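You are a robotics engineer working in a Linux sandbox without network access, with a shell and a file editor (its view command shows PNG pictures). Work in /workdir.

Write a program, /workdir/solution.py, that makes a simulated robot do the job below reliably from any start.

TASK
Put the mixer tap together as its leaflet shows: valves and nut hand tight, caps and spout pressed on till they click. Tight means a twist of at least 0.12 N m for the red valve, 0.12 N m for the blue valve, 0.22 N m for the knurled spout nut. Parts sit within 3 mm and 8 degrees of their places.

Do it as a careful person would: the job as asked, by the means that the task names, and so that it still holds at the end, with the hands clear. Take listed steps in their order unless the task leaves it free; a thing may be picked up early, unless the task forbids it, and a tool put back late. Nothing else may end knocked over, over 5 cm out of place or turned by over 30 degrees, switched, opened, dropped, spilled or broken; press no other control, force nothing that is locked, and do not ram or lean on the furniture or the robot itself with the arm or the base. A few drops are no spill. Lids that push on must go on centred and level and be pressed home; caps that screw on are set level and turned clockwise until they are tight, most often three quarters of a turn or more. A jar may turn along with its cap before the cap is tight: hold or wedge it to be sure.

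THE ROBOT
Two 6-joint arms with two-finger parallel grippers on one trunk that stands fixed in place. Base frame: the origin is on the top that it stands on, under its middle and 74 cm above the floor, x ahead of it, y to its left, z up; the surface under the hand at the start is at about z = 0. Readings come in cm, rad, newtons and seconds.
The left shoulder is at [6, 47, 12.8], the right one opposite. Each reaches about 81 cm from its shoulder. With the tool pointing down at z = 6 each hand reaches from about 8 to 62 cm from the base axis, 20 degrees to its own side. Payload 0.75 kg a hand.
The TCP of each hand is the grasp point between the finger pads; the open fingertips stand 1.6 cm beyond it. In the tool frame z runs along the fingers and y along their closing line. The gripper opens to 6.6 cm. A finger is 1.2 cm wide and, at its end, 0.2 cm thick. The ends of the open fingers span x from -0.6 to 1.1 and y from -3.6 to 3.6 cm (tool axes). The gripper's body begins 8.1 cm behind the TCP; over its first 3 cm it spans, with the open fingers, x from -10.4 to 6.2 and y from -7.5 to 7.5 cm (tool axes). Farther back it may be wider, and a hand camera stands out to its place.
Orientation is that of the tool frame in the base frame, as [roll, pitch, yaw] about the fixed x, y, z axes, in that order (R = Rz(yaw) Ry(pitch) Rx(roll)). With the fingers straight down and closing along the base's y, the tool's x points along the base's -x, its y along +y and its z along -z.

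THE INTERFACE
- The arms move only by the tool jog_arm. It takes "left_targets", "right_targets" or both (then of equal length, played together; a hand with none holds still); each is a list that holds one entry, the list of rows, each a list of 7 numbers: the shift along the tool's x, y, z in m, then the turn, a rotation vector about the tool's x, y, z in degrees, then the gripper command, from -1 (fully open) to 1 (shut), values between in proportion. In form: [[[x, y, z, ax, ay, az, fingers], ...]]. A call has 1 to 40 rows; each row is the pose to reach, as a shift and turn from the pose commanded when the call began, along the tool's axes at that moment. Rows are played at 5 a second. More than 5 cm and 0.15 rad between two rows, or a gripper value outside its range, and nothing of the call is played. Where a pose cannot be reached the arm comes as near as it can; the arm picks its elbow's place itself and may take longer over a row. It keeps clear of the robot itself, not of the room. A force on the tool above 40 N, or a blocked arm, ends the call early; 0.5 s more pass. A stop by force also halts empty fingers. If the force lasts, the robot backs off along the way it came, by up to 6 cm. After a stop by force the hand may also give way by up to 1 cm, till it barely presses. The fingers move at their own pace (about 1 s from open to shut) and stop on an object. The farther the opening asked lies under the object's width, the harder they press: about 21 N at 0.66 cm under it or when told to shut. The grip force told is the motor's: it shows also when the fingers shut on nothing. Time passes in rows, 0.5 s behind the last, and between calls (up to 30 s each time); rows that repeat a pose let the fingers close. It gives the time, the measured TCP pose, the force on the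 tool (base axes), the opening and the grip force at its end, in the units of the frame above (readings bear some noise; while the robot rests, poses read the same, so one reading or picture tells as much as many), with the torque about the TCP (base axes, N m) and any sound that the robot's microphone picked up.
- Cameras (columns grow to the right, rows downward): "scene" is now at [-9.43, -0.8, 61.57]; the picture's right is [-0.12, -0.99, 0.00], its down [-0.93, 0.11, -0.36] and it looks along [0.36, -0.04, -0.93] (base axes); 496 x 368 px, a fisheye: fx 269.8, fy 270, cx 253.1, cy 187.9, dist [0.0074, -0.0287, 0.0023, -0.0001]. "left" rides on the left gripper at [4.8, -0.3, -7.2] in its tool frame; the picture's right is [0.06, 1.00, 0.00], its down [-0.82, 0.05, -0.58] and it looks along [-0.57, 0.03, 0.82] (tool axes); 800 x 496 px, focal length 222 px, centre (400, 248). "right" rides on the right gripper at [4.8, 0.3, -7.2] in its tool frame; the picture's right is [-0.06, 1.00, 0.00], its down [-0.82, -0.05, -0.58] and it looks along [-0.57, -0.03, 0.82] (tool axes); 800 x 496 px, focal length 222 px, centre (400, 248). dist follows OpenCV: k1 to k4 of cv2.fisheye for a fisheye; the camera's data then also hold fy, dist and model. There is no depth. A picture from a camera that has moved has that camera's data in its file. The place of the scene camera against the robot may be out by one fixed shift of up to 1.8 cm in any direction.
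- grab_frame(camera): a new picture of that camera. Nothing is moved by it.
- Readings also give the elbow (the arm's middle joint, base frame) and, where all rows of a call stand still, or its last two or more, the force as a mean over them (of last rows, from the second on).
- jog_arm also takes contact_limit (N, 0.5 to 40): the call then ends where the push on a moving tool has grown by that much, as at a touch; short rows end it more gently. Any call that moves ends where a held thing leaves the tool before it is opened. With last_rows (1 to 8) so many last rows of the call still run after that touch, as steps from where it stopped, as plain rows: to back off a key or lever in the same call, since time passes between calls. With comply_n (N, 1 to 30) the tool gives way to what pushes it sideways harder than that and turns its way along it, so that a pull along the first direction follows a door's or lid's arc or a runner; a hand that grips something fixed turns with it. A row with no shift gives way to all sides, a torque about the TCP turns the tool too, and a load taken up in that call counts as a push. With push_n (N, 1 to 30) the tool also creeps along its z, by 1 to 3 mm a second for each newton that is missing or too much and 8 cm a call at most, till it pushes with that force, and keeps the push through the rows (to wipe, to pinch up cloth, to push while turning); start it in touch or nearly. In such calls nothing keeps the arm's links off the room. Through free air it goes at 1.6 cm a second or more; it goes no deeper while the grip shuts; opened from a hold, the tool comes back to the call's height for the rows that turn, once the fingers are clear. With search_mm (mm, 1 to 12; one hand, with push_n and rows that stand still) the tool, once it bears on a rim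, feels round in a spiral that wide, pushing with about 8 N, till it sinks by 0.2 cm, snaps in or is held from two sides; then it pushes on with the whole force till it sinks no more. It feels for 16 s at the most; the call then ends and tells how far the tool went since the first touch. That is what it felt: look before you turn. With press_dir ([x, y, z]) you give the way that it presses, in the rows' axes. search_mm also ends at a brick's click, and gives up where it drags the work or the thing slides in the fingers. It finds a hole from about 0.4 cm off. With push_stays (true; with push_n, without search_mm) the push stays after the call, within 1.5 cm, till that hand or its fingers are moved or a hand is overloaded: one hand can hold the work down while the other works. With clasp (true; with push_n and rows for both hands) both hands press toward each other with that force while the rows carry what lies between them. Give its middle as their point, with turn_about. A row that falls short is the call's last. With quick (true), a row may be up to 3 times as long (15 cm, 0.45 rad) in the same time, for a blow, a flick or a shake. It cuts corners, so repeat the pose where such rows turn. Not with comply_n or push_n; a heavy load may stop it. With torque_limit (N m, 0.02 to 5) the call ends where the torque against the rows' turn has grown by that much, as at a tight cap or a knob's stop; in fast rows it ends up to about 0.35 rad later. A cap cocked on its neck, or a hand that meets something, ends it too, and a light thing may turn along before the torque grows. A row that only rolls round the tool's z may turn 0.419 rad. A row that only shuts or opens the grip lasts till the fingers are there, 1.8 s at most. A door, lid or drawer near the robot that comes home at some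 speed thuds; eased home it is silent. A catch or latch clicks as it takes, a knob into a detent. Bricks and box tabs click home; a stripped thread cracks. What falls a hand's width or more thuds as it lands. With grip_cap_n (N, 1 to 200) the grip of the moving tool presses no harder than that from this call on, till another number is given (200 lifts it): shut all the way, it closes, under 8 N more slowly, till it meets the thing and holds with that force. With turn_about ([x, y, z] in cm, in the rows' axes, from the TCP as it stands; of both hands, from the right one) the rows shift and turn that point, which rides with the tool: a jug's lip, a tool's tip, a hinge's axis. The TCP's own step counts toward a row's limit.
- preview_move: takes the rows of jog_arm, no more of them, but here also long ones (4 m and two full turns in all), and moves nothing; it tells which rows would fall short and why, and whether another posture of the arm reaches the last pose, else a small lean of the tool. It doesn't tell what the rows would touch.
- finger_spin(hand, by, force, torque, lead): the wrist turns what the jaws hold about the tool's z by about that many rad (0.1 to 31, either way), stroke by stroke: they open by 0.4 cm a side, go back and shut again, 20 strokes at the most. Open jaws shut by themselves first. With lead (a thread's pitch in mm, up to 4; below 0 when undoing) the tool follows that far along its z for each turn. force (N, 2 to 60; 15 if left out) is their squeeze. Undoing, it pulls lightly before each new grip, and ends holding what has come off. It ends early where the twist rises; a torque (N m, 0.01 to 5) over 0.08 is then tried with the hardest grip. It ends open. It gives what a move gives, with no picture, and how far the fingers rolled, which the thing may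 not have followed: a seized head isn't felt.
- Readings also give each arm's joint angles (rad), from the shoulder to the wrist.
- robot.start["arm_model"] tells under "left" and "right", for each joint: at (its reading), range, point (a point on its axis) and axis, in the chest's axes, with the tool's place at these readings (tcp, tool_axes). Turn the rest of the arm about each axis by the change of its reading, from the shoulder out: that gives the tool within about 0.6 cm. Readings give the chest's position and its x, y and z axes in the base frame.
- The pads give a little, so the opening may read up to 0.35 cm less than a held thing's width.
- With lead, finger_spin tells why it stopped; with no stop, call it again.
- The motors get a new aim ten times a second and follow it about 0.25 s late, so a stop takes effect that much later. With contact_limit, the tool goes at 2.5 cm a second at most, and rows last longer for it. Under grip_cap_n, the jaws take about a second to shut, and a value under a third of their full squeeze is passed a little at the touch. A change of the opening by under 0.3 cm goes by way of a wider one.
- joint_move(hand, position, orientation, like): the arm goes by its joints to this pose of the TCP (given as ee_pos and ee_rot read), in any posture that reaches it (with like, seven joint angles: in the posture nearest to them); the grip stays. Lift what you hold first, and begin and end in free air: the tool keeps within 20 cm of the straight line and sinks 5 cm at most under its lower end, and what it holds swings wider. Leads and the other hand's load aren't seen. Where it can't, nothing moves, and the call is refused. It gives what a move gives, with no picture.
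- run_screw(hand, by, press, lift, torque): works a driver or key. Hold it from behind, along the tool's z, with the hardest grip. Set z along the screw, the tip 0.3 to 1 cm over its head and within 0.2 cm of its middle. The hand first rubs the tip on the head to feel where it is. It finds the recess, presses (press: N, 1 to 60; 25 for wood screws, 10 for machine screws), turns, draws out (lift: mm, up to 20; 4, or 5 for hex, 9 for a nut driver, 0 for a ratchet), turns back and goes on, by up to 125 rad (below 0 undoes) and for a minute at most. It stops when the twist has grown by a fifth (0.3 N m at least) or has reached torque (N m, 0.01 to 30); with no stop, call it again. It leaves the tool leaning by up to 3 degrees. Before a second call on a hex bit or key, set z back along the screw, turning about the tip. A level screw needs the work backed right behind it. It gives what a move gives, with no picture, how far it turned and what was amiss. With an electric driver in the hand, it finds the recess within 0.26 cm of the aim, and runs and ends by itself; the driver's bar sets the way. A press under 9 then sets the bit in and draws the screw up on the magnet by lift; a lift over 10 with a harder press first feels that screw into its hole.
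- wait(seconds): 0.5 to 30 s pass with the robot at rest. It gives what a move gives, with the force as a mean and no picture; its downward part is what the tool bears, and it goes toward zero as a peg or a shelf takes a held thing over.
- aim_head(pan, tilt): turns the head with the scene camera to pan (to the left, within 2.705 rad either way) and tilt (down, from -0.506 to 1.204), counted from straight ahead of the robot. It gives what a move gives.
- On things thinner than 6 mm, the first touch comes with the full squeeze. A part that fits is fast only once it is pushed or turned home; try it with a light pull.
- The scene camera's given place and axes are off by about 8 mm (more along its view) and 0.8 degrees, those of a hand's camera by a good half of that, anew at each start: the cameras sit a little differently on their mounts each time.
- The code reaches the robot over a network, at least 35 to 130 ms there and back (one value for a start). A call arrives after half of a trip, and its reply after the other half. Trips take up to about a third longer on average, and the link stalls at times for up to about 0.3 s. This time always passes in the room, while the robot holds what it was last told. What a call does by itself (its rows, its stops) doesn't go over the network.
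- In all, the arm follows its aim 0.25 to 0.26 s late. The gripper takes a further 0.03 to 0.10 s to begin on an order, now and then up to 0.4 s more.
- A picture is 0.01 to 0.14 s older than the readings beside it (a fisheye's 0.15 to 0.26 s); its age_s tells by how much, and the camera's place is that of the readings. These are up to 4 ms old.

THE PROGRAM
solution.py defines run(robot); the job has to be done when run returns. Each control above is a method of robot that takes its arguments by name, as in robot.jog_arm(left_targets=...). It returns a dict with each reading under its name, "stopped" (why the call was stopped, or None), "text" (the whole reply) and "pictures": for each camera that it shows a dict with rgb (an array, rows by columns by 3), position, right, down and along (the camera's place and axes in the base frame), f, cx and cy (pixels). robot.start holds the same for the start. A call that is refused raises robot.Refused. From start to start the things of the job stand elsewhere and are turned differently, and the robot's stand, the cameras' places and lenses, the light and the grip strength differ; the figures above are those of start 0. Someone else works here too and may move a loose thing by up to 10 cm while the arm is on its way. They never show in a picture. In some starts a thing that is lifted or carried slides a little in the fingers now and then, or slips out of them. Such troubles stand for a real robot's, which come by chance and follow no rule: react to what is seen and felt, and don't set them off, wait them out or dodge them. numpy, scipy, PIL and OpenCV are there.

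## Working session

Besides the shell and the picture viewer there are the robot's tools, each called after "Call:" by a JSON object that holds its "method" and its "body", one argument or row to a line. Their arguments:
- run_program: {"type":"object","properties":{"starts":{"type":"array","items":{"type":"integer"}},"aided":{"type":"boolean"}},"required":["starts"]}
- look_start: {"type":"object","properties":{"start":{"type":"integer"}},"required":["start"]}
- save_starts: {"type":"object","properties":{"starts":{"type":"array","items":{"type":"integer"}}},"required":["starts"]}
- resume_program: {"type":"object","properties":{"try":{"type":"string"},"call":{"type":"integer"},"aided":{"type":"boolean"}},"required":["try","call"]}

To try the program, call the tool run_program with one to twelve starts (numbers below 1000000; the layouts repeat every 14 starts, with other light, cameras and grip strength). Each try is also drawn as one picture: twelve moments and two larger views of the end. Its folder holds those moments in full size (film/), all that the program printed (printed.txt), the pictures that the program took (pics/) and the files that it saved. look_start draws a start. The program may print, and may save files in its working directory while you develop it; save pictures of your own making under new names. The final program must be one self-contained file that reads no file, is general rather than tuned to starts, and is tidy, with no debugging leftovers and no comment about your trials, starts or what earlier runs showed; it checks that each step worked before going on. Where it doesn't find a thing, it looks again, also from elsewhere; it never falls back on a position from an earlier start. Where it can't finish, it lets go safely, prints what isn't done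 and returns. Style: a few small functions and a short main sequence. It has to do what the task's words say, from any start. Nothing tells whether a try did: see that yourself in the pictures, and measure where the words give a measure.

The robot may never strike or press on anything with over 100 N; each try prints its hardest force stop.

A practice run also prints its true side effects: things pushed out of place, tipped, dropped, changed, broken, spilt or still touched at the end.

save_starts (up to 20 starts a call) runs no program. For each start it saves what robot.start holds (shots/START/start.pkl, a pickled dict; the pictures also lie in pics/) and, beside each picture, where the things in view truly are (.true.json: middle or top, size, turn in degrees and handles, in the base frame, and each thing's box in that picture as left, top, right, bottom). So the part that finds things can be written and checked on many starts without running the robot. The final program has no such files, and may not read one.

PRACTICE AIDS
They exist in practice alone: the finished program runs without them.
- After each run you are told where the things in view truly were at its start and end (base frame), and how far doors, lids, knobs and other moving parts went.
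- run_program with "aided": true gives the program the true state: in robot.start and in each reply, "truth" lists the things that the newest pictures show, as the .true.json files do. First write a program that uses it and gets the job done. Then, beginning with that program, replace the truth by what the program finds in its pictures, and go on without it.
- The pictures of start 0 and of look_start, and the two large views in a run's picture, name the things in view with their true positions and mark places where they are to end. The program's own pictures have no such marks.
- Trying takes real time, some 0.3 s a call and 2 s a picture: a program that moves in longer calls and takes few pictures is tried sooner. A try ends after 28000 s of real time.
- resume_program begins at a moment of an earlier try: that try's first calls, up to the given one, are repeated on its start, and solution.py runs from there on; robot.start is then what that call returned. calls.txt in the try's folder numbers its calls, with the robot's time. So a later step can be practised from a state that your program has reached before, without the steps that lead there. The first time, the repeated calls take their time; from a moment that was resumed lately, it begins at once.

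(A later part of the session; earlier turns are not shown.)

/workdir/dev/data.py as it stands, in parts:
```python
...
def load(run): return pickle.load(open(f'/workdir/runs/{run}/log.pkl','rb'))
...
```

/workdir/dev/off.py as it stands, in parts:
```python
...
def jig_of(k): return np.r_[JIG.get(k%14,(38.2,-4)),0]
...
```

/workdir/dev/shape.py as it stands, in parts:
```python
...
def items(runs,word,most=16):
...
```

```bash
cd /workdir; cat src/60_planning.py src/65_bench.py src/70_handling.py
```

```text
# ---------------------------------------------------------------- planning

TABLE = box("table", (-200, 200), (-200, 200), (-5, 0))
LEANS, STEEP_LEANS = np.radians((0, 10, 18, 26, -10, -20)), np.radians((-34, -22, 0, 30, 44, 54))


def clearance(solids, centres, radii, far=4.0):
    """How far each ball is from the nearest solid, up to `far`."""
    flat, gaps = centres.reshape(-1, 3), np.broadcast_to(far + radii, centres.shape[:-1]).flatten()
    for solid in solids:
        near = np.flatnonzero(norm(flat - solid.middle, axis=1) < solid.radius + gaps)
        gaps[near] = np.minimum(gaps[near], (flat[near] @ solid.planes[:, :3].T + solid.planes[:, 3]).max(1))
    return gaps.reshape(centres.shape[:-1]) - radii


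def crowding(arm, poses, width, solids):
    """A cost for each pose, which grows as the hand nears the solids or the table."""
    centres, radii = arm.balls(arm.joints_for(poses), width)
    gaps = clearance(solids, centres, radii, far=2.0)
    gaps = np.minimum(gaps, np.where(radii > 1, centres[..., 2] - radii - 0.3, 2))
    return (0.1 * np.maximum(1.5 - gaps, 0) ** 2 + 10 * np.maximum(0.2 - gaps, 0)).sum(-1)


def lookout(pose, rise, aside=2.5):
    """A pose above and ahead of the given one, from which the fingers do not hide its place."""
    return frame(unit(pose[..., :3, 0] * (1, 1, 0)) * -aside + (0, 0, rise)) @ pose


def awkwardness(arm, tools, width, rise, solids):
    """A cost for coming down into each of these tool poses from `rise` above it; infinite out of reach."""
    joints = arm.joints_for(tools)
    costs = 0.1 * joints[:, 5] ** 2 + 0.1 / np.maximum(joints[:, 2] - 0.4, 0.01) ** 2
    fine = arm.reaches(tools) & arm.reaches(up(rise + 0.5) @ tools) & arm.reaches(lookout(tools, rise))
    if fine.any():
        costs[fine] += crowding(arm, tools[fine], width, solids) + crowding(arm, lookout(tools[fine], rise), WIDEST, solids)
    return np.where(fine, costs, np.inf)


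def rise_over(part, tool):
    """How far a hand that grips the part has to rise to be clear of it."""
    top = max(solid.points[:, 2].max() for solid in part.solids)
    return min(top - apply(tool, [PAD])[0, 2], 6.2) + 1.7


def grips(part):
    """Groups of tool poses that take the part; those of one group hold it alike."""
    kind, axis = part.kind, part.pose[:3, 2]
    point = apply(part.pose, [(0, 0, kind.grip if part.upright else kind.waist)])[0]
    if part.upright:
        yaws = heading(part.pose) + (np.array([0, np.pi]) if kind is RING and point[2] > 1.6 else kind.headings)
        return [up(0.35 * abs(lean) * (kind.height > 1)) @ pointing(point, yaws, lean) @ frame(-PAD)
                for lean in LEANS if kind is not RING or abs(lean) < 0.2]
    point[2] = max(point[2], 0.85)
    groups = [ALL_ROUND] if axis[2] < -0.85 else np.arctan2(axis[1], axis[0]) + np.array([[0], [np.pi]])
    return [pointing(point, yaws, lean) @ frame(-PAD) for lean in STEEP_LEANS for yaws in groups]


def onto_tap(kind, place):
    """The ways in which a part may go onto the tap: its poses, their costs and the rise from which it comes."""
    spins = kind.headings - kind.headings[0] if kind.keyed else ALL_ROUND
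    return lambda hold: (place @ about("z", spins), 0, kind.clear - kind.seat + 1.8)


def onto_table(kind, spot):
    """The ways in which a part may be put on the table: as upright as the hand can turn it, with little drop."""
    def ways(hold):
        leans = np.radians(np.arange(-60, 91, 6))
        turned = pointing((0, 0, 0), 0, leans) @ hold
        if hold[2, 2] < -0.85:
            return spot @ about("z", ALL_ROUND), 0, 2
        turned[:, :3, 3] = -apply(turned, kind.points).mean(1) + turned[:, :3, 3]
        turned[:, 2, 3] -= apply(turned, kind.points)[..., 2].min(1)
        balls = hand_balls(kind.width)
        drops = np.maximum((balls[:, 3] + 0.7 * (balls[:, 3] > 1) - apply(turned @ inv(hold), balls[:, :3])[..., 2]).max(1), 0)
        turned[:, 2, 3] += drops
        costs = (tilt_of(turned) / (0.15 if kind.height > 6 else 0.45)) ** 2 + drops
        best = np.argsort(costs)[:3]
        return (spot @ about("z", ALL_ROUND)[:, None] @ turned[best]).reshape(-1, 4, 4), np.tile(costs[best], len(ALL_ROUND)), 2
    return ways


Leg = collections.namedtuple("Leg", "cost arm hold goal")


def best_leg(bench, part, ways):
    """The best way for one arm to take a part and bring it to a goal; the hold is the part's pose in the tool's frame."""
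    solids, width, legs = bench.obstacles(part), part.kind.opening, [Leg(np.inf, None, None, None)]
    for arm, tools in itertools.product(bench.arms, grips(part)):
        taking = awkwardness(arm, tools, width, rise_over(part, tools[0]) + 1, solids)
        if taking.min() < np.inf:
            hold = inv(tools[taking.argmin()]) @ part.pose
            goals, costs, rise = ways(hold)
            costs = costs + awkwardness(arm, goals @ inv(hold), width, rise, solids)
            leaning = tilt_of(about("x", np.pi) @ tools[0]) ** 2 * (15 if part.upright else 2)
            legs.append(Leg(taking.min() + costs.min() + leaning, arm, hold, goals[costs.argmin()]))
    return min(legs, key=lambda leg: leg.cost)


def free_spot(bench, part, shared=False):
    """An open place on the table, not far from the part; a shared one lies in reach of both arms."""
    spots = lattice(np.arange(-27, -6), np.arange(-36, 37), [0])
    room = clearance(bench.obstacles(part), spots + (0, 0, 0.3), 0.0, far=part.kind.radius + (5 if part.upright else 9))
    spans = np.array([norm(spots[:, :2] - apply(arm.base, [arm.shoulder])[0, :2], axis=1) for arm in bench.arms])
    nearest = norm(part.pose[:2, 3] - [apply(arm.base, [arm.shoulder])[0, :2] for arm in bench.arms], axis=1).argmin()
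    stretch = np.maximum(abs((spans.max(0) if shared else spans[nearest]) - 42) - 11, 0)
    return frame(spots[np.argmax(room - 0.4 * stretch - 0.02 * norm(spots - part.pose[:3, 3], axis=1))])


def raised(arm, pose, height):
    """The pose lifted to that height, and drawn towards the shoulder as far as the arm's reach demands."""
    inward = unit((apply(arm.base, [arm.shoulder])[0] - pose[:3, 3]) * (1, 1, 0))
    shifts = np.r_[np.arange(0, 15, 0.5), -np.arange(0, 15, 0.5)]
    poses = frame(shifts[:, None] * inward + (0, 0, max(height - pose[2, 3], 0))) @ pose
    fine = arm.reaches(poses)
    return poses[fine.argmax()] if fine.any() else pose


def travel(bench, arm, goal, opening=None):
    """Moves the hand to the goal, over everything that is in its way."""
    for other in bench.arms:
        if other is not arm and not other.parked:
            park(bench, other)
    solids, routes, width = [TABLE, *bench.obstacles(arm.part)], [], max(arm.width, opening or arm.opening)
    load = [np.column_stack([apply(arm.hold, arm.part.kind.balls[:, :3]), arm.part.kind.balls[:, 3]])] if arm.part else ()
    for height in max(arm.pose[2, 3], goal[2, 3]) + np.arange(0, 24, 2):
        corners = [raised(arm, arm.pose, height), raised(arm, goal, height)]
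        path = np.vstack([arm.joints_for(corners[0]), arm.route(*arm.joints_for(np.array(corners)), 2.0)])
        gap = clearance(solids, *arm.balls(path, width, load)).min()
        routes.append((min(gap, 1.8) - 0.02 * height, corners))
        if gap > 1.8:
            break
    arm.parked = False
    stops = [arm.pose, *max(routes, key=lambda route: route[0])[1], goal]
    arm.move(*[pose for pose, last in zip(stops[1:-1], stops) if min(norm(pose - last), norm(pose - goal)) > 0.2], goal, opening=opening)


def park(bench, arm):
    arm.parked = True
    travel(bench, arm, arm.base @ pointing((25, 38 * arm.side, 28), -0.4 * arm.side), opening=WIDEST)
    arm.parked = True

# ---------------------------------------------------------------- the bench and what is on it

# Views for the left hand, mirrored for the right one: x, y, z, and yaw and lean in degrees.
TABLE_VIEWS = [(30, 38, 25, 0, 0), (42, 32, 24, 0, 12), (39, 17, 23, -20, 15), (31, 16, 23, -90, 0), (27, 13, 22, 0, 0),
               (18, 15, 22, -5, -5), (19, 17, 22, -90, 0), (13, 23, 22, -150, 0), (15, 29, 23, 0, 0), (27, 30, 24, 80, 0)]
JIG_VIEWS = [(-7, 4, 15, 0, 5), (-3, 9, 14, -80, -5), (0, 12, 14, -130, 0), (-8, 12, 14, -35, 20), (-4, 6, 16, 40, -5),
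             (-3, 3, 12, -30, -8)]
ALL_PARTS = [PLATE, SPOUT, RED_VALVE, BLUE_VALVE, RED_CAP, BLUE_CAP, LIMITER, NUT, *[RING] * 3, *[HANDLE] * 2, *[SHROUD] * 2, *[SEAT] * 2]


def view_pose(arm, x, y, z, yaw, lean):
    return pointing((x, y * arm.side, z), np.radians(yaw) * arm.side, np.radians(lean))


class Bench:
    """The two arms and all that is known of the things on the table, in the jig's frame."""

    def __init__(self, robot):
        self.robot, self.arms = robot, [Arm(robot, name) for name in ("left", "right")]
        self.parts, self.fixtures, self.clutter, self.robot_solids = [], {}, [], []
        self.last_seen, self.random = np.array([-15.0, 0, 0]), np.random.default_rng(0)

    def obstacles(self, without=None):
        others = [*self.fixtures.values(), *(part for part in self.parts if part is not without)]
        return [*JIG, *self.robot_solids, *self.clutter, *(hull for thing in others for hull in thing.hulls)]

    def solids(self, without=None):
        others = [*self.fixtures.values(), *(part for part in self.parts if part is not without)]
        return [*JIG, *(solid for thing in others for solid in thing.solids)]

    def tap(self):
        return [*JIG, *(solid for part in self.parts if part.fitted and part.kind not in (SEAT, LIMITER) for solid in part.solids)]

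    def spout_home(self):
        return self.fixtures[STAND].pose @ up(0.6)

    def busy_arms(self):
        return [arm for arm in self.arms if not arm.parked]

    def fitted(self, kind, y):
        return next((part for part in self.parts if part.fitted and part.kind is kind and abs(part.pose[1, 3] - y) < 2), None)

    def missing(self):
        counts = collections.Counter(ALL_PARTS) - collections.Counter(part.kind for part in self.parts)
        return list(counts.elements())

    def lose(self, part):
        self.parts.remove(part)
        self.last_seen = part.pose[:3, 3]

    def set_up(self):
        """Finds the jig, calibrates both arms on it and takes stock of the table."""
        for arm in self.arms:
            arm.move(pointing((25, 38 * arm.side, 28), -0.4 * arm.side))
        base, pictures = inv(find_jig(self.robot)), []
        self.robot_solids = [solid.moved(base) for solid in (cylinder("black", 5.5, -1, 8), cylinder("black", 3, -1, 60))]
        for arm in self.arms:
            arm.base = arm.first_base = base
            calibrate_mount(arm)
            poses = [*(base @ view_pose(arm, *view) for view in TABLE_VIEWS), *(view_pose(arm, *view) for view in JIG_VIEWS)]
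            for index, pose in enumerate(poses):
                if index == len(TABLE_VIEWS):
                    arm.move(raised(arm, poses[index], 24))
                arm.move(raised(arm, pose, 0))
                pictures.append(arm.look())
                sight_jig(pictures[-1], JIG)
            if len(arm.jig_views) < 4:
                raise Trouble(f"the {arm.name} hand's camera does not find the jig")
            arm.move(raised(arm, arm.pose, 24), base @ pointing((25, 38 * arm.side, 28), -0.4 * arm.side))
        for picture in pictures:
            picture.pose = picture.arm.pose_at(picture.joints) @ picture.arm.mount
        self.take_stock(pictures, fallen=False)
        self.clutter = unknown_things(pictures, self.solids())

    def take_stock(self, pictures, fallen):
        """Forgets the loose parts that are no longer where they were, and looks for all that are missing."""
        for picture in pictures:
            picture.materials = materials_in(picture)
        for kind in STAND, RACK, LEAFLET:
            if kind not in self.fixtures:
                fit = max(find(pictures, kind, 0, [], self.solids()), key=lambda fit: fit.quality)
                self.fixtures[kind] = Part(kind, frame(fit.pose[:3, 3] * (1, 1, 0)) @ about("z", heading(fit.pose)))
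        self.parts = [part for part in self.parts if part.fitted or self.still_there(pictures, part)]
        for kind, count in collections.Counter(self.missing()).items():
            for fit in sorted(self.sightings(pictures, kind, fallen), key=lambda fit: -fit.quality):
                alone = all(norm((fit.pose - part.pose)[:3, 3]) > 1.5 for part in self.parts if part.kind is kind)
                if count and alone and fit.quality > (0.23 if kind.colour == "chrome" else 0.28):
                    note("found", kind.name, fit.quality, fit.pose[:3, 3], np.degrees(tilt_of(fit.pose))) if fallen else None
                    self.parts.append(Part(kind, fit.pose))
                    count -= 1

    def still_there(self, pictures, part):
        points = apply(part.pose, part.kind.balls[:, :3])
        views = [view for view in best_views(pictures, points, 4)
                 if sample(view.free, view.project(points)).all() and unit(view.pose[:3, 3] - points[0])[2] > 0.6]
        return len(views) < 2 or locate(views, part.kind, part.pose, 0.4, self.solids(part)).quality > 0.17

    def sightings(self, pictures, kind, fallen):
        """Fits of a kind of part wherever it may rest."""
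        supports = [*self.fixtures[RACK].solids] if kind is RING or fallen else []
        if kind.radius < 4 and (kind.colour not in ("chrome", "black") or fallen):
            supports += [solid for part in self.parts if part.kind is PLATE for solid in part.solids]
        if kind.radius < 4 and fallen:
            supports += [*JIG[:4], *self.fixtures[STAND].solids[:2]]
        others = [solid for solid in (*self.solids(), *self.robot_solids, *self.clutter) if solid not in supports]
        tilts = [0] * (kind is not SPOUT) + [*kind.tilts] * fallen
        fits = [fit for tilt in tilts for fit in find(pictures, kind, tilt, supports, others)]
        if kind is SPOUT:
            home = self.spout_home()
            fits.append(locate(best_views(pictures, apply(home, kind.balls[:, :3]), 5), kind, home, 0.3, self.solids()))
        return fits

    def look_from(self, arm, poses):
        pictures = []
        for pose in poses:
            for height in pose[2, 3] + np.array([0, 4, 8]):
                view = raised(arm, pose, height)
                if arm.reaches(view) and crowding(arm, view, WIDEST, self.obstacles()) < 0.05:
                    travel(self, arm, view, opening=WIDEST)
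                    pictures.append(arm.look())
                    break
        return pictures

    def search(self):
        """Looks for the missing parts: round where one was seen last, then all over the table, from other places each time."""
        for attempt in range(3):
            if not self.missing():
                return
            shift = frame(self.random.uniform(-2, 2, 3) * (1, 1, 0))
            if attempt:
                pictures = [picture for arm in self.arms
                            for picture in self.look_from(arm, [shift @ arm.base @ view_pose(arm, *view) for view in TABLE_VIEWS])]
            else:
                arm = min(self.arms, key=lambda arm: norm(apply(arm.base, [arm.shoulder]) - self.last_seen))
                yaw = np.arctan2(*(self.last_seen - apply(arm.base, [arm.shoulder])[0])[1::-1])
                middle = shift @ frame((*self.last_seen[:2], 17)) @ about("z", yaw)
                views = [(7, 0, 0, 0, 10), (2, 8, 0, -50, 0), (-5, 5, 0, -20, 0), (-5, -5, 0, 20, 0), (2, -8, 0, 50, 0), (0, 0, 0, 0, -5)]
                pictures = self.look_from(arm, [middle @ view_pose(arm, *view) for view in views])
            if pictures:
                self.take_stock(pictures, fallen=True)

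# ---------------------------------------------------------------- handling

def sight(bench, arm, part, hold):
    """Brings the open hand over a part that it is to hold so, and finds the part from two places on the way."""
    pictures, rise = [], rise_over(part, part.pose @ inv(hold))
    travel(bench, arm, lookout(part.pose @ inv(hold), rise + 1), opening=WIDEST)
    for within in 1.0, 0.3:
        pictures.append(arm.look())
        wobble = 0.004 if part.pose[2, 2] > 0.999 else 0.06
        fit = locate(pictures, part.kind, part.pose, within, bench.solids(part), wobble)
        note("located", fit.quality, (fit.pose - part.pose)[:3, 3])
        if fit.quality < 0.2:
            if not part.fitted:
                bench.lose(part)
            raise Trouble(f"the {part.kind.name} is not where it was")
        part.put(fit.pose)
        arm.settle(up(rise) @ part.pose @ inv(hold))


def close_on(arm, kind, tool):
    """Lowers the hand into the pose, shuts it and checks that it has the part. A ring is so flat that it takes a touch-down."""
    depth = 0.3 * (kind is RING)
    arm.grip(kind.opening)
    arm.settle(up(0.7) @ tool)
    for _ in range(3):
        stopped, miss = arm.settle(up(-depth) @ tool), (arm.pose - tool)[:3, 3]
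        if stopped or arm.force[2] > 14 or (-0.3 - depth < miss[2] < 0.25 and abs(miss @ tool[:3, 0]) < 0.3):
            break
        note("again", miss, arm.force)
    if stopped or miss[2] > 0.45:
        raise Trouble(f"the hand does not get down to the {kind.name}")
    arm.grip(0)
    if not kind.width - 0.5 < arm.width < max(kind.width + 0.4, 3.2 * (kind in (RED_VALVE, BLUE_VALVE))):
        note("width", arm.width)
        raise Trouble(f"the fingers missed the {kind.name}")


def pick(bench, leg, part):
    """Takes the part, and notes its pose in the tool's frame as the arm's hold."""
    arm, kind = leg.arm, part.kind
    sight(bench, arm, part, leg.hold)
    close_on(arm, kind, part.pose @ inv(leg.hold))
    arm.part, arm.hold = part, inv(arm.pose) @ part.pose
    known = np.s_[1:3 if kind is RING else 2, 3]
    arm.hold[known] = leg.hold[known]
    note("grip", arm.width, (arm.hold - leg.hold)[:3, 3])
    arm.move(raised(arm, arm.pose, arm.pose[2, 3] + (3.2 if kind is SPOUT else 2)), step=1.5)


def measure_hold(arm):
    """Corrects the hold by a picture of the held part, which it returns."""
    picture, kind, pivot = arm.look(), arm.part.kind, arm.pose @ frame(PAD)
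    fit = Fit([picture], kind.solids, arm.pose @ arm.hold, (0.2, 0.06, 0.15, 0.01, 0.04, 0.01), (8, 6, 4, 3, 2, 2), pivot=pivot)
    trace(arm, kind, "hold", fit.quality, fit.count, untwist(inv(pivot) @ fit.pose @ inv(arm.pose @ arm.hold) @ pivot) * (1, 1, 1, 57, 57, 57))
    arm.hold = inv(arm.pose) @ fit.pose
    picture.hide(kind.solids, fit.pose)
    return picture


def let_go(arm, part, pose):
    part.put(pose)
    arm.part = None
    arm.grip(arm.width + 1.2)
    arm.move(raised(arm, arm.pose, arm.pose[2, 3] + rise_over(part, arm.pose) + 0.5), step=1.5)


def set_down(bench, arm, goal):
    part = arm.part
    travel(bench, arm, up(2) @ goal @ inv(arm.hold))
    measure_hold(arm)
    for height in 0.6, -0.15:
        arm.settle(up(height) @ goal @ inv(arm.hold))
    held = arm.pose @ arm.hold
    ends = apply(held, part.kind.points)[:, :2]
    let_go(arm, part, frame((*(ends.min(0) + ends.max(0)) / 2, 0)) @ about("z", heading(held)))
    if tilt_of(goal) > 0.6:
        bench.lose(part)
        raise Trouble(f"the {part.kind.name} has been turned over")


def put_back(bench, arm):
    """Puts the held part on an open place of the table; the spout goes into its stand."""
    kind = arm.part.kind
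    if kind is SPOUT:
        goals, costs, rise = bench.spout_home() @ about("z", ALL_ROUND), 0.1 * abs(wrap(ALL_ROUND)), 4
    else:
        goals, costs, rise = onto_table(kind, free_spot(bench, arm.part))(arm.hold)
    goal = goals[np.argmin(costs + awkwardness(arm, goals @ inv(arm.hold), kind.opening, rise, bench.obstacles(arm.part)))]
    if kind is not SPOUT:
        return set_down(bench, arm, goal)
    travel(bench, arm, up(rise) @ goal @ inv(arm.hold))
    lower(arm, goal)
    let_go(arm, arm.part, goal)


def shift_to_table(bench, part, shared=False):
    """Moves a part to an open place of the table, upright if the hand can turn it so."""
    leg = best_leg(bench, part, onto_table(part.kind, free_spot(bench, part, shared)))
    note("to table", leg.cost, *((leg.arm.name, leg.goal[:3, 3], np.degrees(tilt_of(leg.goal))) if leg.arm else ()))
    if leg.cost > 150:
        raise Trouble(f"no hand can get at the {part.kind.name}")
    pick(bench, leg, part)
    set_down(bench, leg.arm, leg.goal)
```

```bash
cd /workdir; cat src/80_assembly.py src/90_main.py; cat dev/wrap.py
```

```text
# ---------------------------------------------------------------- assembly

TRIES = [(0, 0), (0, 0), (0.1, 0), (-0.05, 0.09), (-0.05, -0.09), (-0.14, 0)]
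TIGHT = {RED_VALVE: 0.3, BLUE_VALVE: 0.3, NUT: 0.42}
THREAD, THREAD_TURN, STROKE = 0.5, 19.0, 4 * np.pi / 3
CLICKING = RED_CAP, BLUE_CAP, SPOUT


def tap_error(bench, picture, place):
    """How far the tap lies from where the arm's calibration has it, as this picture shows."""
    pivot = frame(place[:3, 3])
    fit = Fit([picture], bench.tap(), np.eye(4), (0.3, 0.3, 0.2, 0.005, 0.005, 0.005), (8, 5, 3, 2, 2), pivot=pivot)
    note("tap", fit.quality, fit.count, untwist(inv(pivot) @ fit.pose @ pivot)[:3])
    return fit.pose if fit.quality > 0.2 else np.eye(4)


def lower(arm, goal):
    """Lowers the held part onto its place by short steps, and tries beside where it catches; tells whether it went in."""
    kind, level, drifts = arm.part.kind, arm.part.kind.entry, [np.zeros(2)]

    def tool_at(height, aside=(0, 0)):
        return frame((*aside, height - kind.seat)) @ goal @ inv(arm.hold)

    def foot():
        return (arm.pose @ arm.hold - goal)[:3, 3] + (0, 0, kind.seat)

    if kind.clear > kind.entry:
        arm.settle(tool_at(kind.clear + 1.2))
    for aside in TRIES:
        aside = aside - np.mean(drifts, 0)
        arm.hop(tool_at(level, aside), arm.hold[:3, 3])
        drifts.append(foot()[:2] - aside)
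        trace(arm, kind, "hop", foot())
        while kind.inside < foot()[2] < level - 0.2:
            level = foot()[2]
            arm.settle(tool_at(max(level - 0.7, kind.inside - 0.5), foot()[:2] / 2))
            trace(arm, kind, "step", foot())
        if kind is PLATE and foot()[2] > kind.inside:
            arm.press(8, search_mm=3)
            trace(arm, kind, "search", foot())
        if foot()[2] < kind.inside:
            return True
        level = min(foot()[2] + 0.1, kind.entry)
    return False


def click_home(arm):
    for force in 5, 8, 11:
        if "snap" not in arm.sounds:
            arm.press(force)
            trace(arm, arm.part.kind, "press", arm.sounds)
    return "snap" in arm.sounds


def insert(bench, leg):
    """Puts the held part on its place, aiming by a picture of both."""
    arm, kind = leg.arm, leg.arm.part.kind
    rise = kind.clear - kind.seat + 1.8
    for _ in range(3):
        travel(bench, arm, lookout(leg.goal @ inv(arm.hold), rise))
        goal = tap_error(bench, measure_hold(arm), up(kind.entry - kind.seat) @ leg.goal) @ leg.goal
        tool, arm.sounds = goal @ inv(arm.hold), ""
        if not arm.reaches(up(rise - 0.4) @ tool, slack=0.03) or tilt_of(inv(leg.hold) @ arm.hold) > (0.6 if kind is SPOUT else 0.2):
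            break
        entered = lower(arm, goal)
        if entered and (kind not in CLICKING or click_home(arm)):
            return let_go(arm, arm.part, up(THREAD * (kind in TIGHT)) @ leg.goal)
        arm.move(raised(arm, arm.pose, tool[2, 3] + rise - 0.3), step=1)
        if entered:
            break
    raise Trouble(f"the {kind.name} did not go in")


def in_bore(picture, part):
    """Whether the picture shows a bush down in its port: its face is less brown than its hole."""
    def brownness(radius):
        points, eye = apply(part.pose, circle(radius, part.kind.height)), picture.pose[:3, 3]
        at_lip = points + (eye - points) * (LIP - points[0, 2]) / (eye[2] - points[0, 2])
        colours = sample(picture.image, picture.project(points)) + 3.0
        browns = np.log(colours[:, 0] / colours[:, 2])[norm((at_lip - points.mean(0))[:, :2], axis=1) < 0.8]
        return np.median(browns) if len(browns) > 5 else np.nan
    note("bore", brownness(0.15), brownness(0.62))
    return brownness(0.15) - brownness(0.62) > 0.13


def inspect(bench, arm, part):
    """Makes sure, from several places, that a part which was let go sits on its place."""
    kind, pictures, above, hidden = part.kind, [], arm.pose, part.kind in (SEAT, LIMITER)
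    for rise, asides in (0.5, (-2.5, 3.5)), (2, (4.5, -1)):
        for aside in asides:
            arm.move(raised(arm, lookout(above, rise, aside), 0))
            pictures.append(arm.look())
            pictures[-1].pose = inv(tap_error(bench, pictures[-1], part.pose)) @ pictures[-1].pose
        if hidden and any(in_bore(picture, part) for picture in pictures[1:3]):
            return
        heights = [kind.entry] if hidden else np.linspace(part.pose[2, 3], kind.entry, 3)
        fit = max((locate(pictures, kind, up(height - part.pose[2, 3]) @ part.pose, 0.3, bench.tap(), 0.05) for height in heights),
                  key=lambda fit: fit.quality)
        miss = untwist(inv(part.pose) @ fit.pose)
        trace(arm, kind, "seen", fit.quality, miss * (1, 1, 1, 57, 57, 57))
        placed = norm(miss[:2]) < 0.3 and abs(miss[2]) < 0.45 and norm(miss[3:5]) < 0.1 and abs(miss[5]) * kind.keyed < 0.11
        if fit.quality > 0.22 and (placed or kind in CLICKING):
            return
    if fit.quality > (0.45 if hidden else 0.22):
        part.put(fit.pose)
    else:
        bench.lose(part)
    raise Trouble(f"the {kind.name} does not sit on its place")


def roll(arm, angle, step, sink=0.0, **options):
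    """Turns the hand about its own axis, clockwise for angles above zero; returns how far it went."""
    shares = np.linspace(0, 1, int(abs(angle) / step) + 2)[1:]
    before = arm.joints[5]
    for rows in np.array_split(shares, len(shares) // 38 + 1):
        done = abs(arm.joints[5] - before) / abs(angle) if rows[0] > shares[0] else 0
        if arm.jog(np.outer([*rows, rows[-1]] - np.float64(done), (0, 0, sink, 0, 0, angle)), **options)["stopped"]:
            break
    return abs(arm.joints[5] - before)


def tighten(arm, angle, torque):
    """Turns what the fingers hold by up to that angle, creeping once it resists; tells whether the torque was reached."""
    roll(arm, angle, 0.15, angle * THREAD / THREAD_TURN, torque_limit=torque / 2)
    for _ in range(5):
        if 0.1 < abs(arm.torque[2]) < torque:
            roll(arm, 0.05, 0.03)
    return abs(arm.torque[2]) >= torque


def screw(bench, part):
    """Turns a valve or the nut clockwise, stroke by stroke, until it holds against the twist asked for."""
    kind = part.kind
    holds = inv(pointing((0, 0, kind.grip + PAD[2]), kind.headings))
    options = [(awkwardness(arm, part.pose @ inv(holds), kind.opening, 4, bench.obstacles(part))
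                + 9 * abs(arm.joints_for(part.pose @ inv(holds))[:, 5] - arm.side * STROKE / 2), arm) for arm in bench.arms]
    costs, arm = min(options, key=lambda option: option[0].min())
    hold = holds[costs.argmin()]
    sight(bench, arm, part, hold)
    upright = frame((*part.pose[:2, 3], 0)) @ about("z", heading(part.pose))
    for _ in range(9):
        close_on(arm, kind, up(kind.seat + THREAD * max(1 - part.turned / THREAD_TURN, 0)) @ upright @ inv(hold))
        start, turned, tight = arm.joints[5], part.turned, False
        for _ in range(8):
            if not tight and abs(arm.joints[5] - start) < STROKE - 0.1:
                tight = tighten(arm, STROKE - abs(arm.joints[5] - start), TIGHT[kind])
                part.turned = turned + abs(arm.joints[5] - start)
                trace(arm, kind, "roll", part.turned, arm.torque[2], arm.width, (arm.pose @ hold - upright)[:3, 3])
        if tight:
            let_go(arm, part, frame((0, part.pose[1, 3], kind.seat)) @ about("z", heading(arm.pose @ hold)))
            if part.turned < 0.7 * THREAD_TURN:
                raise Trouble(f"the {kind.name} got tight too early")
            return
        arm.grip(kind.opening)
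        roll(arm, -abs(arm.joints[5] - start), 0.35)
    raise Trouble(f"the {kind.name} does not get tight")


def clear_plate(bench):
    """Moves away what stands on the loose cover plate or hangs over it."""
    plates = [hull for part in bench.parts if part.kind is PLATE for hull in part.hulls]
    for part in [part for part in bench.parts if part.kind not in (PLATE, SPOUT)]:
        points = apply(part.pose, part.kind.points)
        if (clearance(plates, points * (1, 1, 0), 0.0)[points[:, 2] > PLATE.height + 0.15] < 0.4).any():
            shift_to_table(bench, part)


def put_on(bench, kind, place):
    """Fetches a part, by way of the table where one hand cannot do it all, and puts it on its place."""
    bench.search()
    if kind is PLATE:
        clear_plate(bench)
    choices = [(best_leg(bench, part, onto_tap(kind, place)), part) for part in bench.parts if part.kind is kind and not part.fitted]
    if not choices:
        raise Trouble(f"the {kind.name} is not to be found")
    leg, part = min(choices, key=lambda choice: (not choice[1].upright, choice[0].cost))
    note("LEG", leg.cost, leg.arm and leg.arm.name, part.pose[:3, 3], leg.arm and np.degrees(tilt_of(about("x", np.pi) @ leg.hold)))
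    if kind is not SPOUT and (leg.cost > 60 or not part.upright):
        shift_to_table(bench, part, shared=part.upright)
        leg = best_leg(bench, part, onto_tap(kind, place))
    if leg.cost > 150:
        raise Trouble(f"no hand can bring the {kind.name} to the tap")
    pick(bench, leg, part)
    insert(bench, leg)
    inspect(bench, leg.arm, part)
    part.fitted = True


# ---------------------------------------------------------------- the job

STEPS = [(PLATE, MIDDLE), (SEAT, LEFT), (SEAT, RIGHT), (LIMITER, MIDDLE), (RING, LEFT), (RING, MIDDLE), (RING, RIGHT),
         (RED_VALVE, LEFT), (BLUE_VALVE, RIGHT), (NUT, MIDDLE), (SHROUD, LEFT), (SHROUD, RIGHT), (HANDLE, LEFT), (HANDLE, RIGHT),
         (RED_CAP, LEFT), (BLUE_CAP, RIGHT), (SPOUT, MIDDLE)]


def recover(bench, arm):
    """Frees a hand after a mishap: what it still holds goes back on the table."""
    if arm.part and arm.width > arm.part.kind.width - 0.6 and not arm.dropped:
        try:
            put_back(bench, arm)
        except Trouble as trouble:
            print(f"Letting go: {trouble}.")
    if arm.part:
        bench.lose(arm.part)
        bench.last_seen = arm.pose[:3, 3]
    arm.part, arm.dropped = None, False
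    arm.grip(arm.width + 1.2)
    arm.settle(raised(arm, arm.pose, min(arm.pose[2, 3] + 5, 16)))


def do_step(bench, kind, y):
    note("STEP", kind.name, y)
    for _ in range(8):
        try:
            if not bench.fitted(kind, y):
                put_on(bench, kind, frame((0, y, kind.seat)) @ about("z", np.pi * (kind is SPOUT)))
            if kind in TIGHT:
                screw(bench, bench.fitted(kind, y))
            return
        except Trouble as trouble:
            print(f"Trying again: {trouble}.")
            note("TROUBLE", trouble)
            for arm in bench.busy_arms():
                recover(bench, arm)
    raise Trouble(f"the {kind.name} could not be fitted")


def run(robot):
    bench, steps = Bench(robot), list(STEPS)
    try:
        bench.set_up()
        while steps:
            do_step(bench, *steps[0])
            steps.pop(0)
        for arm in bench.arms:
            park(bench, arm)
        print("The tap is put together.")
    except (Trouble, robot.Refused) as trouble:
        for arm in bench.busy_arms():
            recover(bench, arm)
        print(f"Stopped: {trouble}. Not done: {', '.join(kind.name for kind, _ in steps) or 'parking the arms'}.")
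"""dev only: runs core with logging"""
from harness import *
from core import *
KINDS={'cover plate':PLATE,'valve seat':SEAT,'flow limiter':LIMITER,'seal ring':RING,'red valve':RED_VALVE,'blue valve':BLUE_VALVE,'knurled spout nut':NUT,'valve shroud':SHROUD,'cross handle':HANDLE,'red index cap':RED_CAP,'blue index cap':BLUE_CAP,'swan neck spout':SPOUT}
B=[]
def trace(arm,kind,label,*values,picture=None):
    T=[t for t in S['last'].get('truth',[]) if KINDS.get(t['name']) is kind]; extra=()
    if T:
        t=min(T,key=lambda t:norm((np.array(t['centre'])-JIGAT-arm.pose[:3,3])[:2])); c=np.array(t['centre'])-JIGAT
        extra='| true',np.array([c[0],wrap(c[1],9),t['foot_top_z'][0]]),'tilt',t['tilt'],'yaw',t['yaw']
    note(label,*values,*extra)
C.trace=trace
_note=C.note
def note2(*a):
    if a[0]=='STEP': S['tag']=a[1].split()[-1]+'%+d'%a[2]; save()
    _note(*a)
C.note=note2
_init=C.Bench.__init__
def init(s,r): _init(s,r); B.append(s)
C.Bench.__init__=init
STATES=[]
def save():
    b=B[0]; STATES.append(dict(n=S['n'],tag=S['tag'],parts=[(p.kind.name,p.pose,p.fitted) for p in b.parts],fixtures=[(p.kind.name,p.pose) for p in b.fixtures.values()],clutter=b.clutter,arms=copy.deepcopy([{**strip(a)} for a in b.arms])))
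    dump(arms=[strip(a) for a in b.arms],states=STATES)
def run(robot):
    robot=Proxy(robot); S['tag']='survey'
    try: C.run(robot)
    except Exception: print(traceback.format_exc()[-700:]); note(traceback.format_exc())
    finally: S['tag']='end'; save()
```

```bash
cd /workdir; cat dev/harness.py dev/off.py dev/summ.py dev/moved.py dev/edit.py; ls runs runs/018_start4; df -h /workdir | tail -1
```

```text
"""dev only: logging proxy round the robot"""
import pickle, time, traceback, os, re, copy
import numpy as np, cv2
import core as C
cv2.setNumThreads(1)
np.set_printoptions(precision=2,suppress=True,linewidth=200)
JIG_AT={0:(33.2,-4),6:(33.2,-4),2:(33.2,-9),7:(33.2,-9),9:(33.2,-9),10:(38.2,-14)}
START=int((re.findall(r'start(\d+)',os.getcwd()) or [0])[0]); JIGAT=np.r_[JIG_AT.get(START%14,(38.2,-4)),0]
CALLS=[]; PICS=[]; TRUTH={}; S=dict(n=0,t=0,tag='')
class Proxy:
    def __init__(s,robot): s._r=robot; s.start=robot.start; s.Refused=robot.Refused; s.note('start',{},robot.start)
    def note(s,name,kw,r):
        S['t']=r.get('time',S['t']); S['last']=r
        for t in r.get('truth',[]): TRUTH[t['name'],tuple(t['centre'])]=t
        for c,p in r.get('pictures',{}).items(): p['file']=os.getcwd()+f"/pics/{S['n']:03d}_{c}.png"; p['truth']=r.get('truth')
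        CALLS.append(dict(n=S['n'],name=name,kw=kw,tag=S['tag'],r={k:v for k,v in r.items() if k!='pictures'}))
    def __getattr__(s,name):
        def call(**kw):
            try: r=getattr(s._r,name)(**kw)
            except s.Refused as e: print('REFUSED',name,e); raise
            S['n']+=1; s.note(name,kw,r); return r
        return call
_init=C.Picture.__init__
def init(s,data):
    _init(s,data); s.file=data.get('file'); s.tag=S['tag']; s.truth=data.get('truth'); s.data={k:v for k,v in data.items() if k!='rgb'}
C.Picture.__init__=init
_look=C.Arm.look
def look(s,*a,**k):
    p=_look(s,*a,**k); PICS.append(dict(data=p.data,tag=p.tag,hand=s.name,joints=p.joints,width=p.width,pose=p.pose,tool=s.pose,n=S['n'])); return p
C.Arm.look=look
def strip(a): return {k:v for k,v in vars(a).items() if k not in('robot','part')}
def dump(**extra): pickle.dump(dict(calls=CALLS,pics=PICS,truth=TRUTH,**extra),open('log.pkl','wb'))
NOTES=[]
def note(*a):
    f=lambda x:'%.2f'%x if isinstance(x,(float,np.floating)) else '['+' '.join('%.2f'%v for v in x)+']' if isinstance(x,np.ndarray) else str(x)
    NOTES.append(f"{S['n']} {S['t']:.0f}s {S['tag']}: "+' '.join(map(f,a))); open('notes.txt','a').write(NOTES[-1]+'\n')
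C.note=note
from data import *
import core as C, time
JIG={0:(33.2,-4),6:(33.2,-4),2:(33.2,-9),7:(33.2,-9),9:(33.2,-9),10:(38.2,-14)}
def jig_of(k): return np.r_[JIG.get(k%14,(38.2,-4)),0]
class Fake:
    def __init__(s,L): s.L=L; s.start=s.un(L[0]['r'])
    def un(s,r): return {**r,'pictures':{c:unpack(p) for c,p in r['pictures'].items()}}
    def grab_frame(s,camera): return s.un(s.e['r'])
DEG=np.array([1,1,1,57.3,57.3,57.3])
def draw(p,solids,T,k=1,im=None,col=(0,255,0),**kw):
    im=cv2.resize(p.image,None,fx=k,fy=k,interpolation=cv2.INTER_CUBIC) if im is None else im
    X=C.visible_edges(p,solids,T,2.0/k**.5,**kw)[0]
    if len(X):
      for u,v in (p.project(C.apply(T,X))+.5)*k-.5: cv2.circle(im,(int(round(u)),int(round(v))),0,col,1)
    return im
def logpics(run,tag=None,hand=None):
    L=load(run); out=[]; files=picfiles(run,L)
    for d in L['pics']:
        if (tag is None or tag in d['tag']) and (hand is None or hand==d['hand']):
            rgb=cv2.imread(files[d['n']])[:,:,::-1].copy(); p=C.Picture({**d['data'],'rgb':rgb}); p.rgb=rgb
            for k in d:
                setattr(p,k,d[k])
            p.truth=d['data']['truth']; p.hide(C.fingers(p.width,8)+C.knuckles(p.width),p.tool,3); out.append(p)
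    return out
def crop(p,X,r=50,k=4,im=None,flip=True):
    im=cv2.resize(p.rgb,None,fx=k,fy=k,interpolation=cv2.INTER_CUBIC) if im is None else im
    u,v=((p.project(np.array(X,float))+.5)*k).astype(int); z=cv2.getRectSubPix(im,(2*r*k,2*r*k),(float(u),float(v)))
    return np.ascontiguousarray(z[::-1,::-1] if flip else z)
def picfiles(run,L):
    fs=sorted((f for f in glob.glob(f'/workdir/runs/{run}/pics/*.png') if int(os.path.basename(f).split('_')[0])>0),key=lambda f:int(os.path.basename(f).split('_')[0]))
    ns=[c['n'] for c in L['calls'] if c['name']=='grab_frame']
    return dict(zip(ns[::-1],fs[::-1]))
def calibrated(run,tag='survey'):
    L=load(run); P=logpics(run,tag); A={}
    for d in L['arms']:
        a=C.Arm.__new__(C.Arm); vars(a).update(d); A[a.name]=a
    for p in P: p.arm=A[p.hand]; p.pose=p.arm.pose_at(p.joints)@p.arm.mount
    return P,A,L
def ticks(im,x0,x1,y0,y1,k,step=2):
    for x in range(int(x0)+1,int(x1)+1):
        if x%step==0: cv2.line(im,(0,int((x1-x)*k)),(6,int((x1-x)*k)),(255,0,255),1); cv2.putText(im,str(x),(8,int((x1-x)*k)+3),0,.35,(255,0,255))
    for y in range(int(y0)+1,int(y1)+1):
        if y%step==0: cv2.line(im,(int((y1-y)*k),0),(int((y1-y)*k),6),(255,0,255),1); cv2.putText(im,str(y),(int((y1-y)*k)-9,16),0,.35,(255,0,255))
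    return im
def ortho(P,z,x0,x1,y0,y1,k=20,step=2):
    X,Y=np.meshgrid(np.arange(x1,x0,-1/k),np.arange(y1,y0,-1/k),indexing='ij'); G=np.stack([X,Y,X*0+z],-1); S=0; W=1e-9
    for p in P:
        u=p.project(G); d=G-p.pose[:3,3]; w=C.sample(p.free,u)*(d[...,2]**2/(d**2).sum(-1)**2*400)**3; S=S+C.sample(p.rgb,u)*w[...,None]; W=W+w
    return ticks((S/W[...,None]).astype('u1'),x0,x1,y0,y1,k,step)
def runpic(run,n,L=None):
    """the picture taken in call n of a wrapped run, with the calibration of its step"""
    L=L or load(run); d=[d for d in L['pics'] if d['n']==n][0]; rgb=cv2.imread(picfiles(run,L)[n])[:,:,::-1].copy(); p=C.Picture({**d['data'],'rgb':rgb}); p.rgb=rgb
    for k in d: setattr(p,k,d[k])
    p.truth=d['data']['truth']; p.hide(C.fingers(p.width,8)+C.knuckles(p.width),p.tool,3); return p
def notes(run,*words): return [(int(l.split()[0]),l.rstrip()) for l in open(f'/workdir/runs/{run}/notes.txt') if l[0].isdigit() and all(w in l for w in words)]
def state_bench(L,tag):
    st=[s for s in L['states'] if s['tag']==tag][0]; K={x.name:x for x in [*C.ALL_PARTS,C.STAND,C.RACK,C.LEAFLET]}; b=C.Bench.__new__(C.Bench); b.arms=[]
    for d in st['arms']: a=C.Arm.__new__(C.Arm); vars(a).update(d); b.arms.append(a)
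    b.parts=[]
    for n,T,f in st['parts']: p=C.Part(K[n],T); p.fitted=f; b.parts.append(p)
    b.fixtures={K[n]:C.Part(K[n],T) for n,T in st['fixtures']}; b.clutter=st['clutter']; b.robot_solids=[s.moved(b.arms[0].first_base) for s in (C.cylinder("black",5.5,-1,8),C.cylinder("black",3,-1,60))]
    return b
"""short digest of the notes of some runs"""
import sys,re,glob,collections
for d in sorted(glob.glob(f'/workdir/runs/{sys.argv[1]}*')):
    L=[l.rstrip() for l in open(d+'/notes.txt')]; hops=collections.OrderedDict()
    for l in L:
        m=re.match(r'\d+ \d+s (\S+): (\w+)',l)
        if m and m[1]!='survey': hops[m[1]]=hops.get(m[1],0)+(m[2]=='hop')
    print(d.split('/')[-1],' '.join(f'{k[:2]}{v}' for k,v in hops.items()))
    for l in L:
        if any(w in l for w in sys.argv[2:]): print('    ',l[:170])
"""changes in the true poses of things that no hand was holding"""
from off import *
for d in sorted(glob.glob(f'/workdir/runs/{sys.argv[1]}*')):
  run=os.path.basename(d); L=load(run); J=jig_of(int(run.split('start')[1])); seen={}; word=None
  for c in L['calls']:
    for t in c['r'].get('truth',[]):
        p=np.array(t['centre'])-J; old=seen.setdefault(t['name'],[])
        near=[o for o in old if np.linalg.norm(o[0]-p)<.7 and abs(o[1]-t['tilt'])<10]
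        if near: near[0][2]=c['n']; continue
        tips=[np.linalg.norm(np.array(c['r'][h+'_ee_pos'])-J-p) for h in('left','right') if h+'_ee_pos' in c['r']]
        mine=t['name'].split()[-1] in c['tag']
        if old and c['tag']!='survey' and (not mine or (t['tilt']>30 and min(tips)>5)): print(run,c['n'],c['tag'],t['name'],p.round(1),'tilt',t['tilt'],'before',[(o[0].round(1).tolist(),o[2]) for o in sorted(old,key=lambda o:np.linalg.norm(o[0]-p))[:1]])
        old.append([p,t['tilt'],c['n']])
def sub(p,*pairs):
    p='/workdir/'+p; s=open(p).read()
    for a,b in pairs:
        assert s.count(a)==1,(p,a,s.count(a))
        s=s.replace(a,b)
    open(p,'w').write(s)
runs:
003_start0
004_start0
005_start0
005_start1
005_start2
006_start0
006_start10
006_start2
006_start3
006_start4
006_start7
007_start0
008_start11
008_start13
008_start3
008_start8
009_start11
009_start13
009_start3
009_start8
010_start0
010_start1
010_start10
010_start12
010_start13
010_start2
010_start4
010_start5
010_start6
010_start7
010_start8
010_start9
011_start12
011_start4
011_start9
012_start13
012_start4
013_start13
013_start2
013_start4
013_start7
014_start0
014_start2
014_start4
014_start5
014_start7
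014_start9
015_start0
015_start1
015_start10
015_start11
015_start12
015_start13
015_start2
015_start3
015_start5
015_start6
015_start7
015_start8
017_start1
017_start12
017_start7
018_start0
018_start10
018_start15
018_start18
018_start2
018_start20
018_start25
018_start3
018_start4
018_start5
018_start7
018_start9

runs/018_start4:
calls.txt
film
film.png
log.pkl
notes.txt
pics
printed.txt
solution.py
/dev/vda        252G  4.5G   77G   6% /
```

```bash
cd /workdir; for k in 4 18 5; do echo "== $k"; grep -n -A14 "STEP flow" runs/018_start$k/notes.txt | cut -c1-200; done
```

```text
== 4
43:148 246s limiter+0: STEP flow limiter 0.00
44-148 246s limiter+0: LEG 19.34 left [3.56 27.76 0.05] 20.00
45-151 254s limiter+0: located 0.61 [-0.02 -0.01 0.04]
46-153 255s limiter+0: located 0.62 [0.04 0.01 0.12]
47-158 261s limiter+0: grip 1.58 [0.15 0.00 0.15]
48-162 269s limiter+0: hold 0.50 46 [0.01 0.01 0.02 -0.00 -0.86 0.00] | true [0.20 2.40 7.70] tilt 0 yaw 55.00
49-162 269s limiter+0: tap 0.50 458 [-0.05 0.01 0.01]
50-165 273s limiter+0: hop [-0.13 0.03 5.84] | true [0.00 0.10 5.70] tilt 1 yaw 55.00
51-169 276s limiter+0: tap 0.47 778 [-0.07 -0.03 -0.03]
52-170 277s limiter+0: TROUBLE the left arm was stopped on its way: stopped in row 2 (left hand): the force on the tool passed its limit at 52 N (the readings are from after the stop); the commanded p
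53-172 280s limiter+0: LEG 35.14 right [0.00 0.00 3.60] 10.00
54-177 295s limiter+0: located 0.00 [0.00 0.00 0.00]
55-177 295s limiter+0: TROUBLE the flow limiter is not where it was
56-280 475s limiter+0: TROUBLE the flow limiter is not to be found
57-383 657s limiter+0: TROUBLE the flow limiter is not to be found
== 18
42:148 238s limiter+0: STEP flow limiter 0.00
43-148 238s limiter+0: LEG 19.34 left [3.47 27.75 0.07] 20.00
44-151 246s limiter+0: located 0.71 [0.08 -0.03 0.03]
45-153 248s limiter+0: located 0.71 [-0.00 -0.01 0.01]
46-158 254s limiter+0: grip 1.61 [0.07 0.00 -0.16]
47-162 261s limiter+0: hold 0.56 43 [0.00 0.01 -0.06 -0.00 1.36 -0.00] | true [0.20 2.60 7.80] tilt 0 yaw 35.00
48-162 261s limiter+0: tap 0.51 452 [-0.09 -0.03 -0.06]
49-166 266s limiter+0: hop [-0.10 -0.03 6.07] | true [-0.10 0.10 5.80] tilt 2 yaw 34.00
50-167 268s limiter+0: step [-0.10 -0.03 6.04] | true [-0.10 0.00 5.70] tilt 1 yaw 35.00
51-170 271s limiter+0: TROUBLE the left arm was stopped on its way: stopped in row 2 (left hand): the force on the tool passed its limit at 40 N (the readings are from after the stop); the commanded p
52-172 274s limiter+0: LEG 35.13 right [0.00 0.00 3.60] 10.00
53-177 289s limiter+0: located 0.00 [0.00 0.00 0.00]
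54-177 289s limiter+0: TROUBLE the flow limiter is not where it was
55-280 464s limiter+0: TROUBLE the flow limiter is not to be found
56-383 641s limiter+0: TROUBLE the flow limiter is not to be found
== 5
46:167 285s limiter+0: STEP flow limiter 0.00
47-167 285s limiter+0: LEG 19.76 left [22.95 30.31 0.02] 20.00
48-171 297s limiter+0: located 0.67 [0.12 0.02 0.01]
49-173 299s limiter+0: located 0.66 [-0.00 -0.01 0.01]
50-178 304s limiter+0: grip 1.55 [0.02 0.00 -0.03]
51-181 310s limiter+0: hold 0.54 48 [-0.04 0.01 -0.01 0.01 -0.80 0.00] | true [0.10 2.60 7.90] tilt 1 yaw -150.00
52-181 310s limiter+0: tap 0.51 454 [-0.00 -0.04 -0.04]
53-184 314s limiter+0: hop [-0.04 0.12 6.19] | true [0.00 0.10 6.00] tilt 1 yaw -150.00
54-185 315s limiter+0: step [0.05 -0.01 5.80] | true [0.10 0.00 5.60] tilt 2 yaw -150.00
55-189 318s limiter+0: tap 0.49 767 [-0.01 -0.00 -0.06]
56-190 319s limiter+0: TROUBLE the left arm was stopped on its way: stopped in row 2 (left hand): the force on the tool passed its limit at 61 N (the readings are from after the stop); the commanded p
57-192 322s limiter+0: LEG 35.19 right [0.00 0.00 3.60] 10.00
58-196 335s limiter+0: located 0.00 [0.00 0.00 0.00]
59-196 335s limiter+0: TROUBLE the flow limiter is not where it was
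60-299 507s limiter+0: TROUBLE the flow limiter is not to be found
```

```bash
cd /workdir/dev; export OMP_NUM_THREADS=1 OPENBLAS_NUM_THREADS=1; cat > /workdir/dev/calls.py <<'E'
"""print calls n0..n1 of a run"""
from off import *
run=sys.argv[1]; n0,n1=int(sys.argv[2]),int(sys.argv[3]); L=load(run); J=jig_of(int(run.split('start')[1]))
np.set_printoptions(precision=2,suppress=True,linewidth=220)
for c in L['calls']:
    if n0<=c['n']<=n1:
        r=c['r']; h=[k.split('_')[0] for k in c['kw'] if k.endswith('targets')]
        if not h: print(c['n'],c['name'],c['kw']); continue
        h=h[0]; rows=np.array(c['kw'][h+'_targets'][0])
        print(c['n'],h,len(rows),{k:v for k,v in c['kw'].items() if not k.endswith('targets') and k!='press_dir'},'pos',np.array(r[h+'_ee_pos'])-J,'q',np.delete(r[h+'_joint angles'],2),'F',np.array(r[h+'_contact_force']),'w',r[h+'_width'],str(r['stopped'])[:70] if r['stopped'] else '')
        if len(sys.argv)>4: print(rows*[100,100,100,1,1,1,1])
E
python calls.py 018_start4 160 172; python calls.py 018_start4 170 170 r;  python calls.py 018_start18 164 172; python calls.py 018_start18 170 170 r
```

```text
160 left 23 {} pos [ 1.87  6.69 11.91] q [0.86 0.68 0.92 0.16 1.42 2.16] F [-5.8  6.6 -1.1] w 1.58 
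161 left 5 {} pos [0.87 4.11 9.71] q [0.9  0.69 0.98 0.18 1.29 2.37] F [ 1.2 -0.4  1.8] w 1.58 
162 grab_frame {'camera': 'left'}
163 left 5 {} pos [0.78 1.66 9.74] q [0.93 0.74 0.89 0.18 1.27 2.4 ] F [-3.7  5.4 -1.4] w 1.58 
164 left 3 {} pos [0.68 1.65 8.67] q [0.93 0.76 0.9  0.18 1.26 2.38] F [ 0.7 -1.1  3.2] w 1.58 
165 left 4 {} pos [0.66 1.75 7.57] q [0.93 0.77 0.91 0.18 1.26 2.4 ] F [-0.4  1.3  1.7] w 1.58 
166 left 1 {} pos [0.58 1.88 7.31] q [0.93 0.77 0.92 0.18 1.25 2.4 ] F [ 0.3 -0.1  1.3] w 2.77 
167 left 1 {} pos [0.58 1.88 7.29] q [0.93 0.77 0.92 0.18 1.25 2.4 ] F [-4.1  5.7 -0.6] w 2.77 
168 left 2 {} pos [ 0.89 -0.69  8.01] q [0.95 0.9  0.66 0.16 1.37 2.45] F [-4.7  6.  -0.1] w 2.77 
169 grab_frame {'camera': 'left'}
170 left 2 {} pos [ 0.59 -0.2   7.96] q [0.94 0.81 0.84 0.18 1.24 2.39] F [-5.1  7.3 -1. ] w 2.77 stopped in row 2 (left hand): the force on the tool passed its limit a
171 left 1 {} pos [ 0.57 -0.27  8.01] q [0.95 0.81 0.82 0.18 1.26 2.39] F [-5.2  5.7 -0.7] w 3.98 
172 left 8 {} pos [ 0.52 -0.42 11.58] q [0.95 0.85 0.64 0.16 1.43 2.44] F [-6.9 10.2 -3.3] w 3.98 
170 left 2 {} pos [ 0.59 -0.2   7.96] q [0.94 0.81 0.84 0.18 1.24 2.39] F [-5.1  7.3 -1. ] w 2.77 stopped in row 2 (left hand): the force on the tool passed its limit a
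[[-2.72  0.09 -2.26  0.38  1.44  0.72  0.16]
 [-5.69  0.54 -2.78  0.04  1.34  0.96  0.16]]
164 left 3 {} pos [0.94 1.26 8.27] q [0.93 0.81 0.81 0.15 1.32 2.41] F [-4.3  6.3  0.6] w 1.61 
165 left 4 {} pos [0.72 1.42 7.59] q [0.94 0.82 0.82 0.15 1.33 2.4 ] F [-1.7  4.  -0.1] w 1.61 
166 left 4 {} pos [0.68 1.45 7.38] q [0.94 0.82 0.83 0.15 1.32 2.4 ] F [-1.6  2.8  0.8] w 1.61 
167 left 2 {} pos [0.67 1.47 7.32] q [0.93 0.81 0.84 0.16 1.31 2.41] F [ 2.6 -3.8 13.9] w 1.61 
168 left 1 {} pos [0.19 1.24 7.3 ] q [0.94 0.81 0.84 0.17 1.31 2.41] F [-3.4  0.7 10.6] w 2.74 
169 left 1 {} pos [0.19 1.22 7.31] q [0.94 0.81 0.84 0.17 1.31 2.41] F [-4.9  3.7  7.1] w 2.74 
170 left 2 {} pos [ 0.42 -0.4   6.74] q [0.95 0.91 0.68 0.16 1.38 2.44] F [ 0.2  1.2 -4.1] w 2.59 stopped in row 2 (left hand): the force on the tool passed its limit a
171 left 1 {} pos [ 0.33 -0.38  6.59] q [0.95 0.9  0.69 0.16 1.37 2.44] F [ 4.1 -6.6  0.5] w 3.83 
172 left 8 {} pos [0.08 0.04 9.86] q [0.95 0.92 0.55 0.15 1.53 2.47] F [-2.5  4.6 -3.2] w 3.83 
170 left 2 {} pos [ 0.42 -0.4   6.74] q [0.95 0.91 0.68 0.16 1.38 2.44] F [ 0.2  1.2 -4.1] w 2.59 stopped in row 2 (left hand): the force on the tool passed its limit a
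[[ 1.39  0.15  0.32 -0.01 -0.23  0.07  0.15]
 [ 2.67  0.05  0.37  0.18 -0.25 -0.15  0.15]]
```

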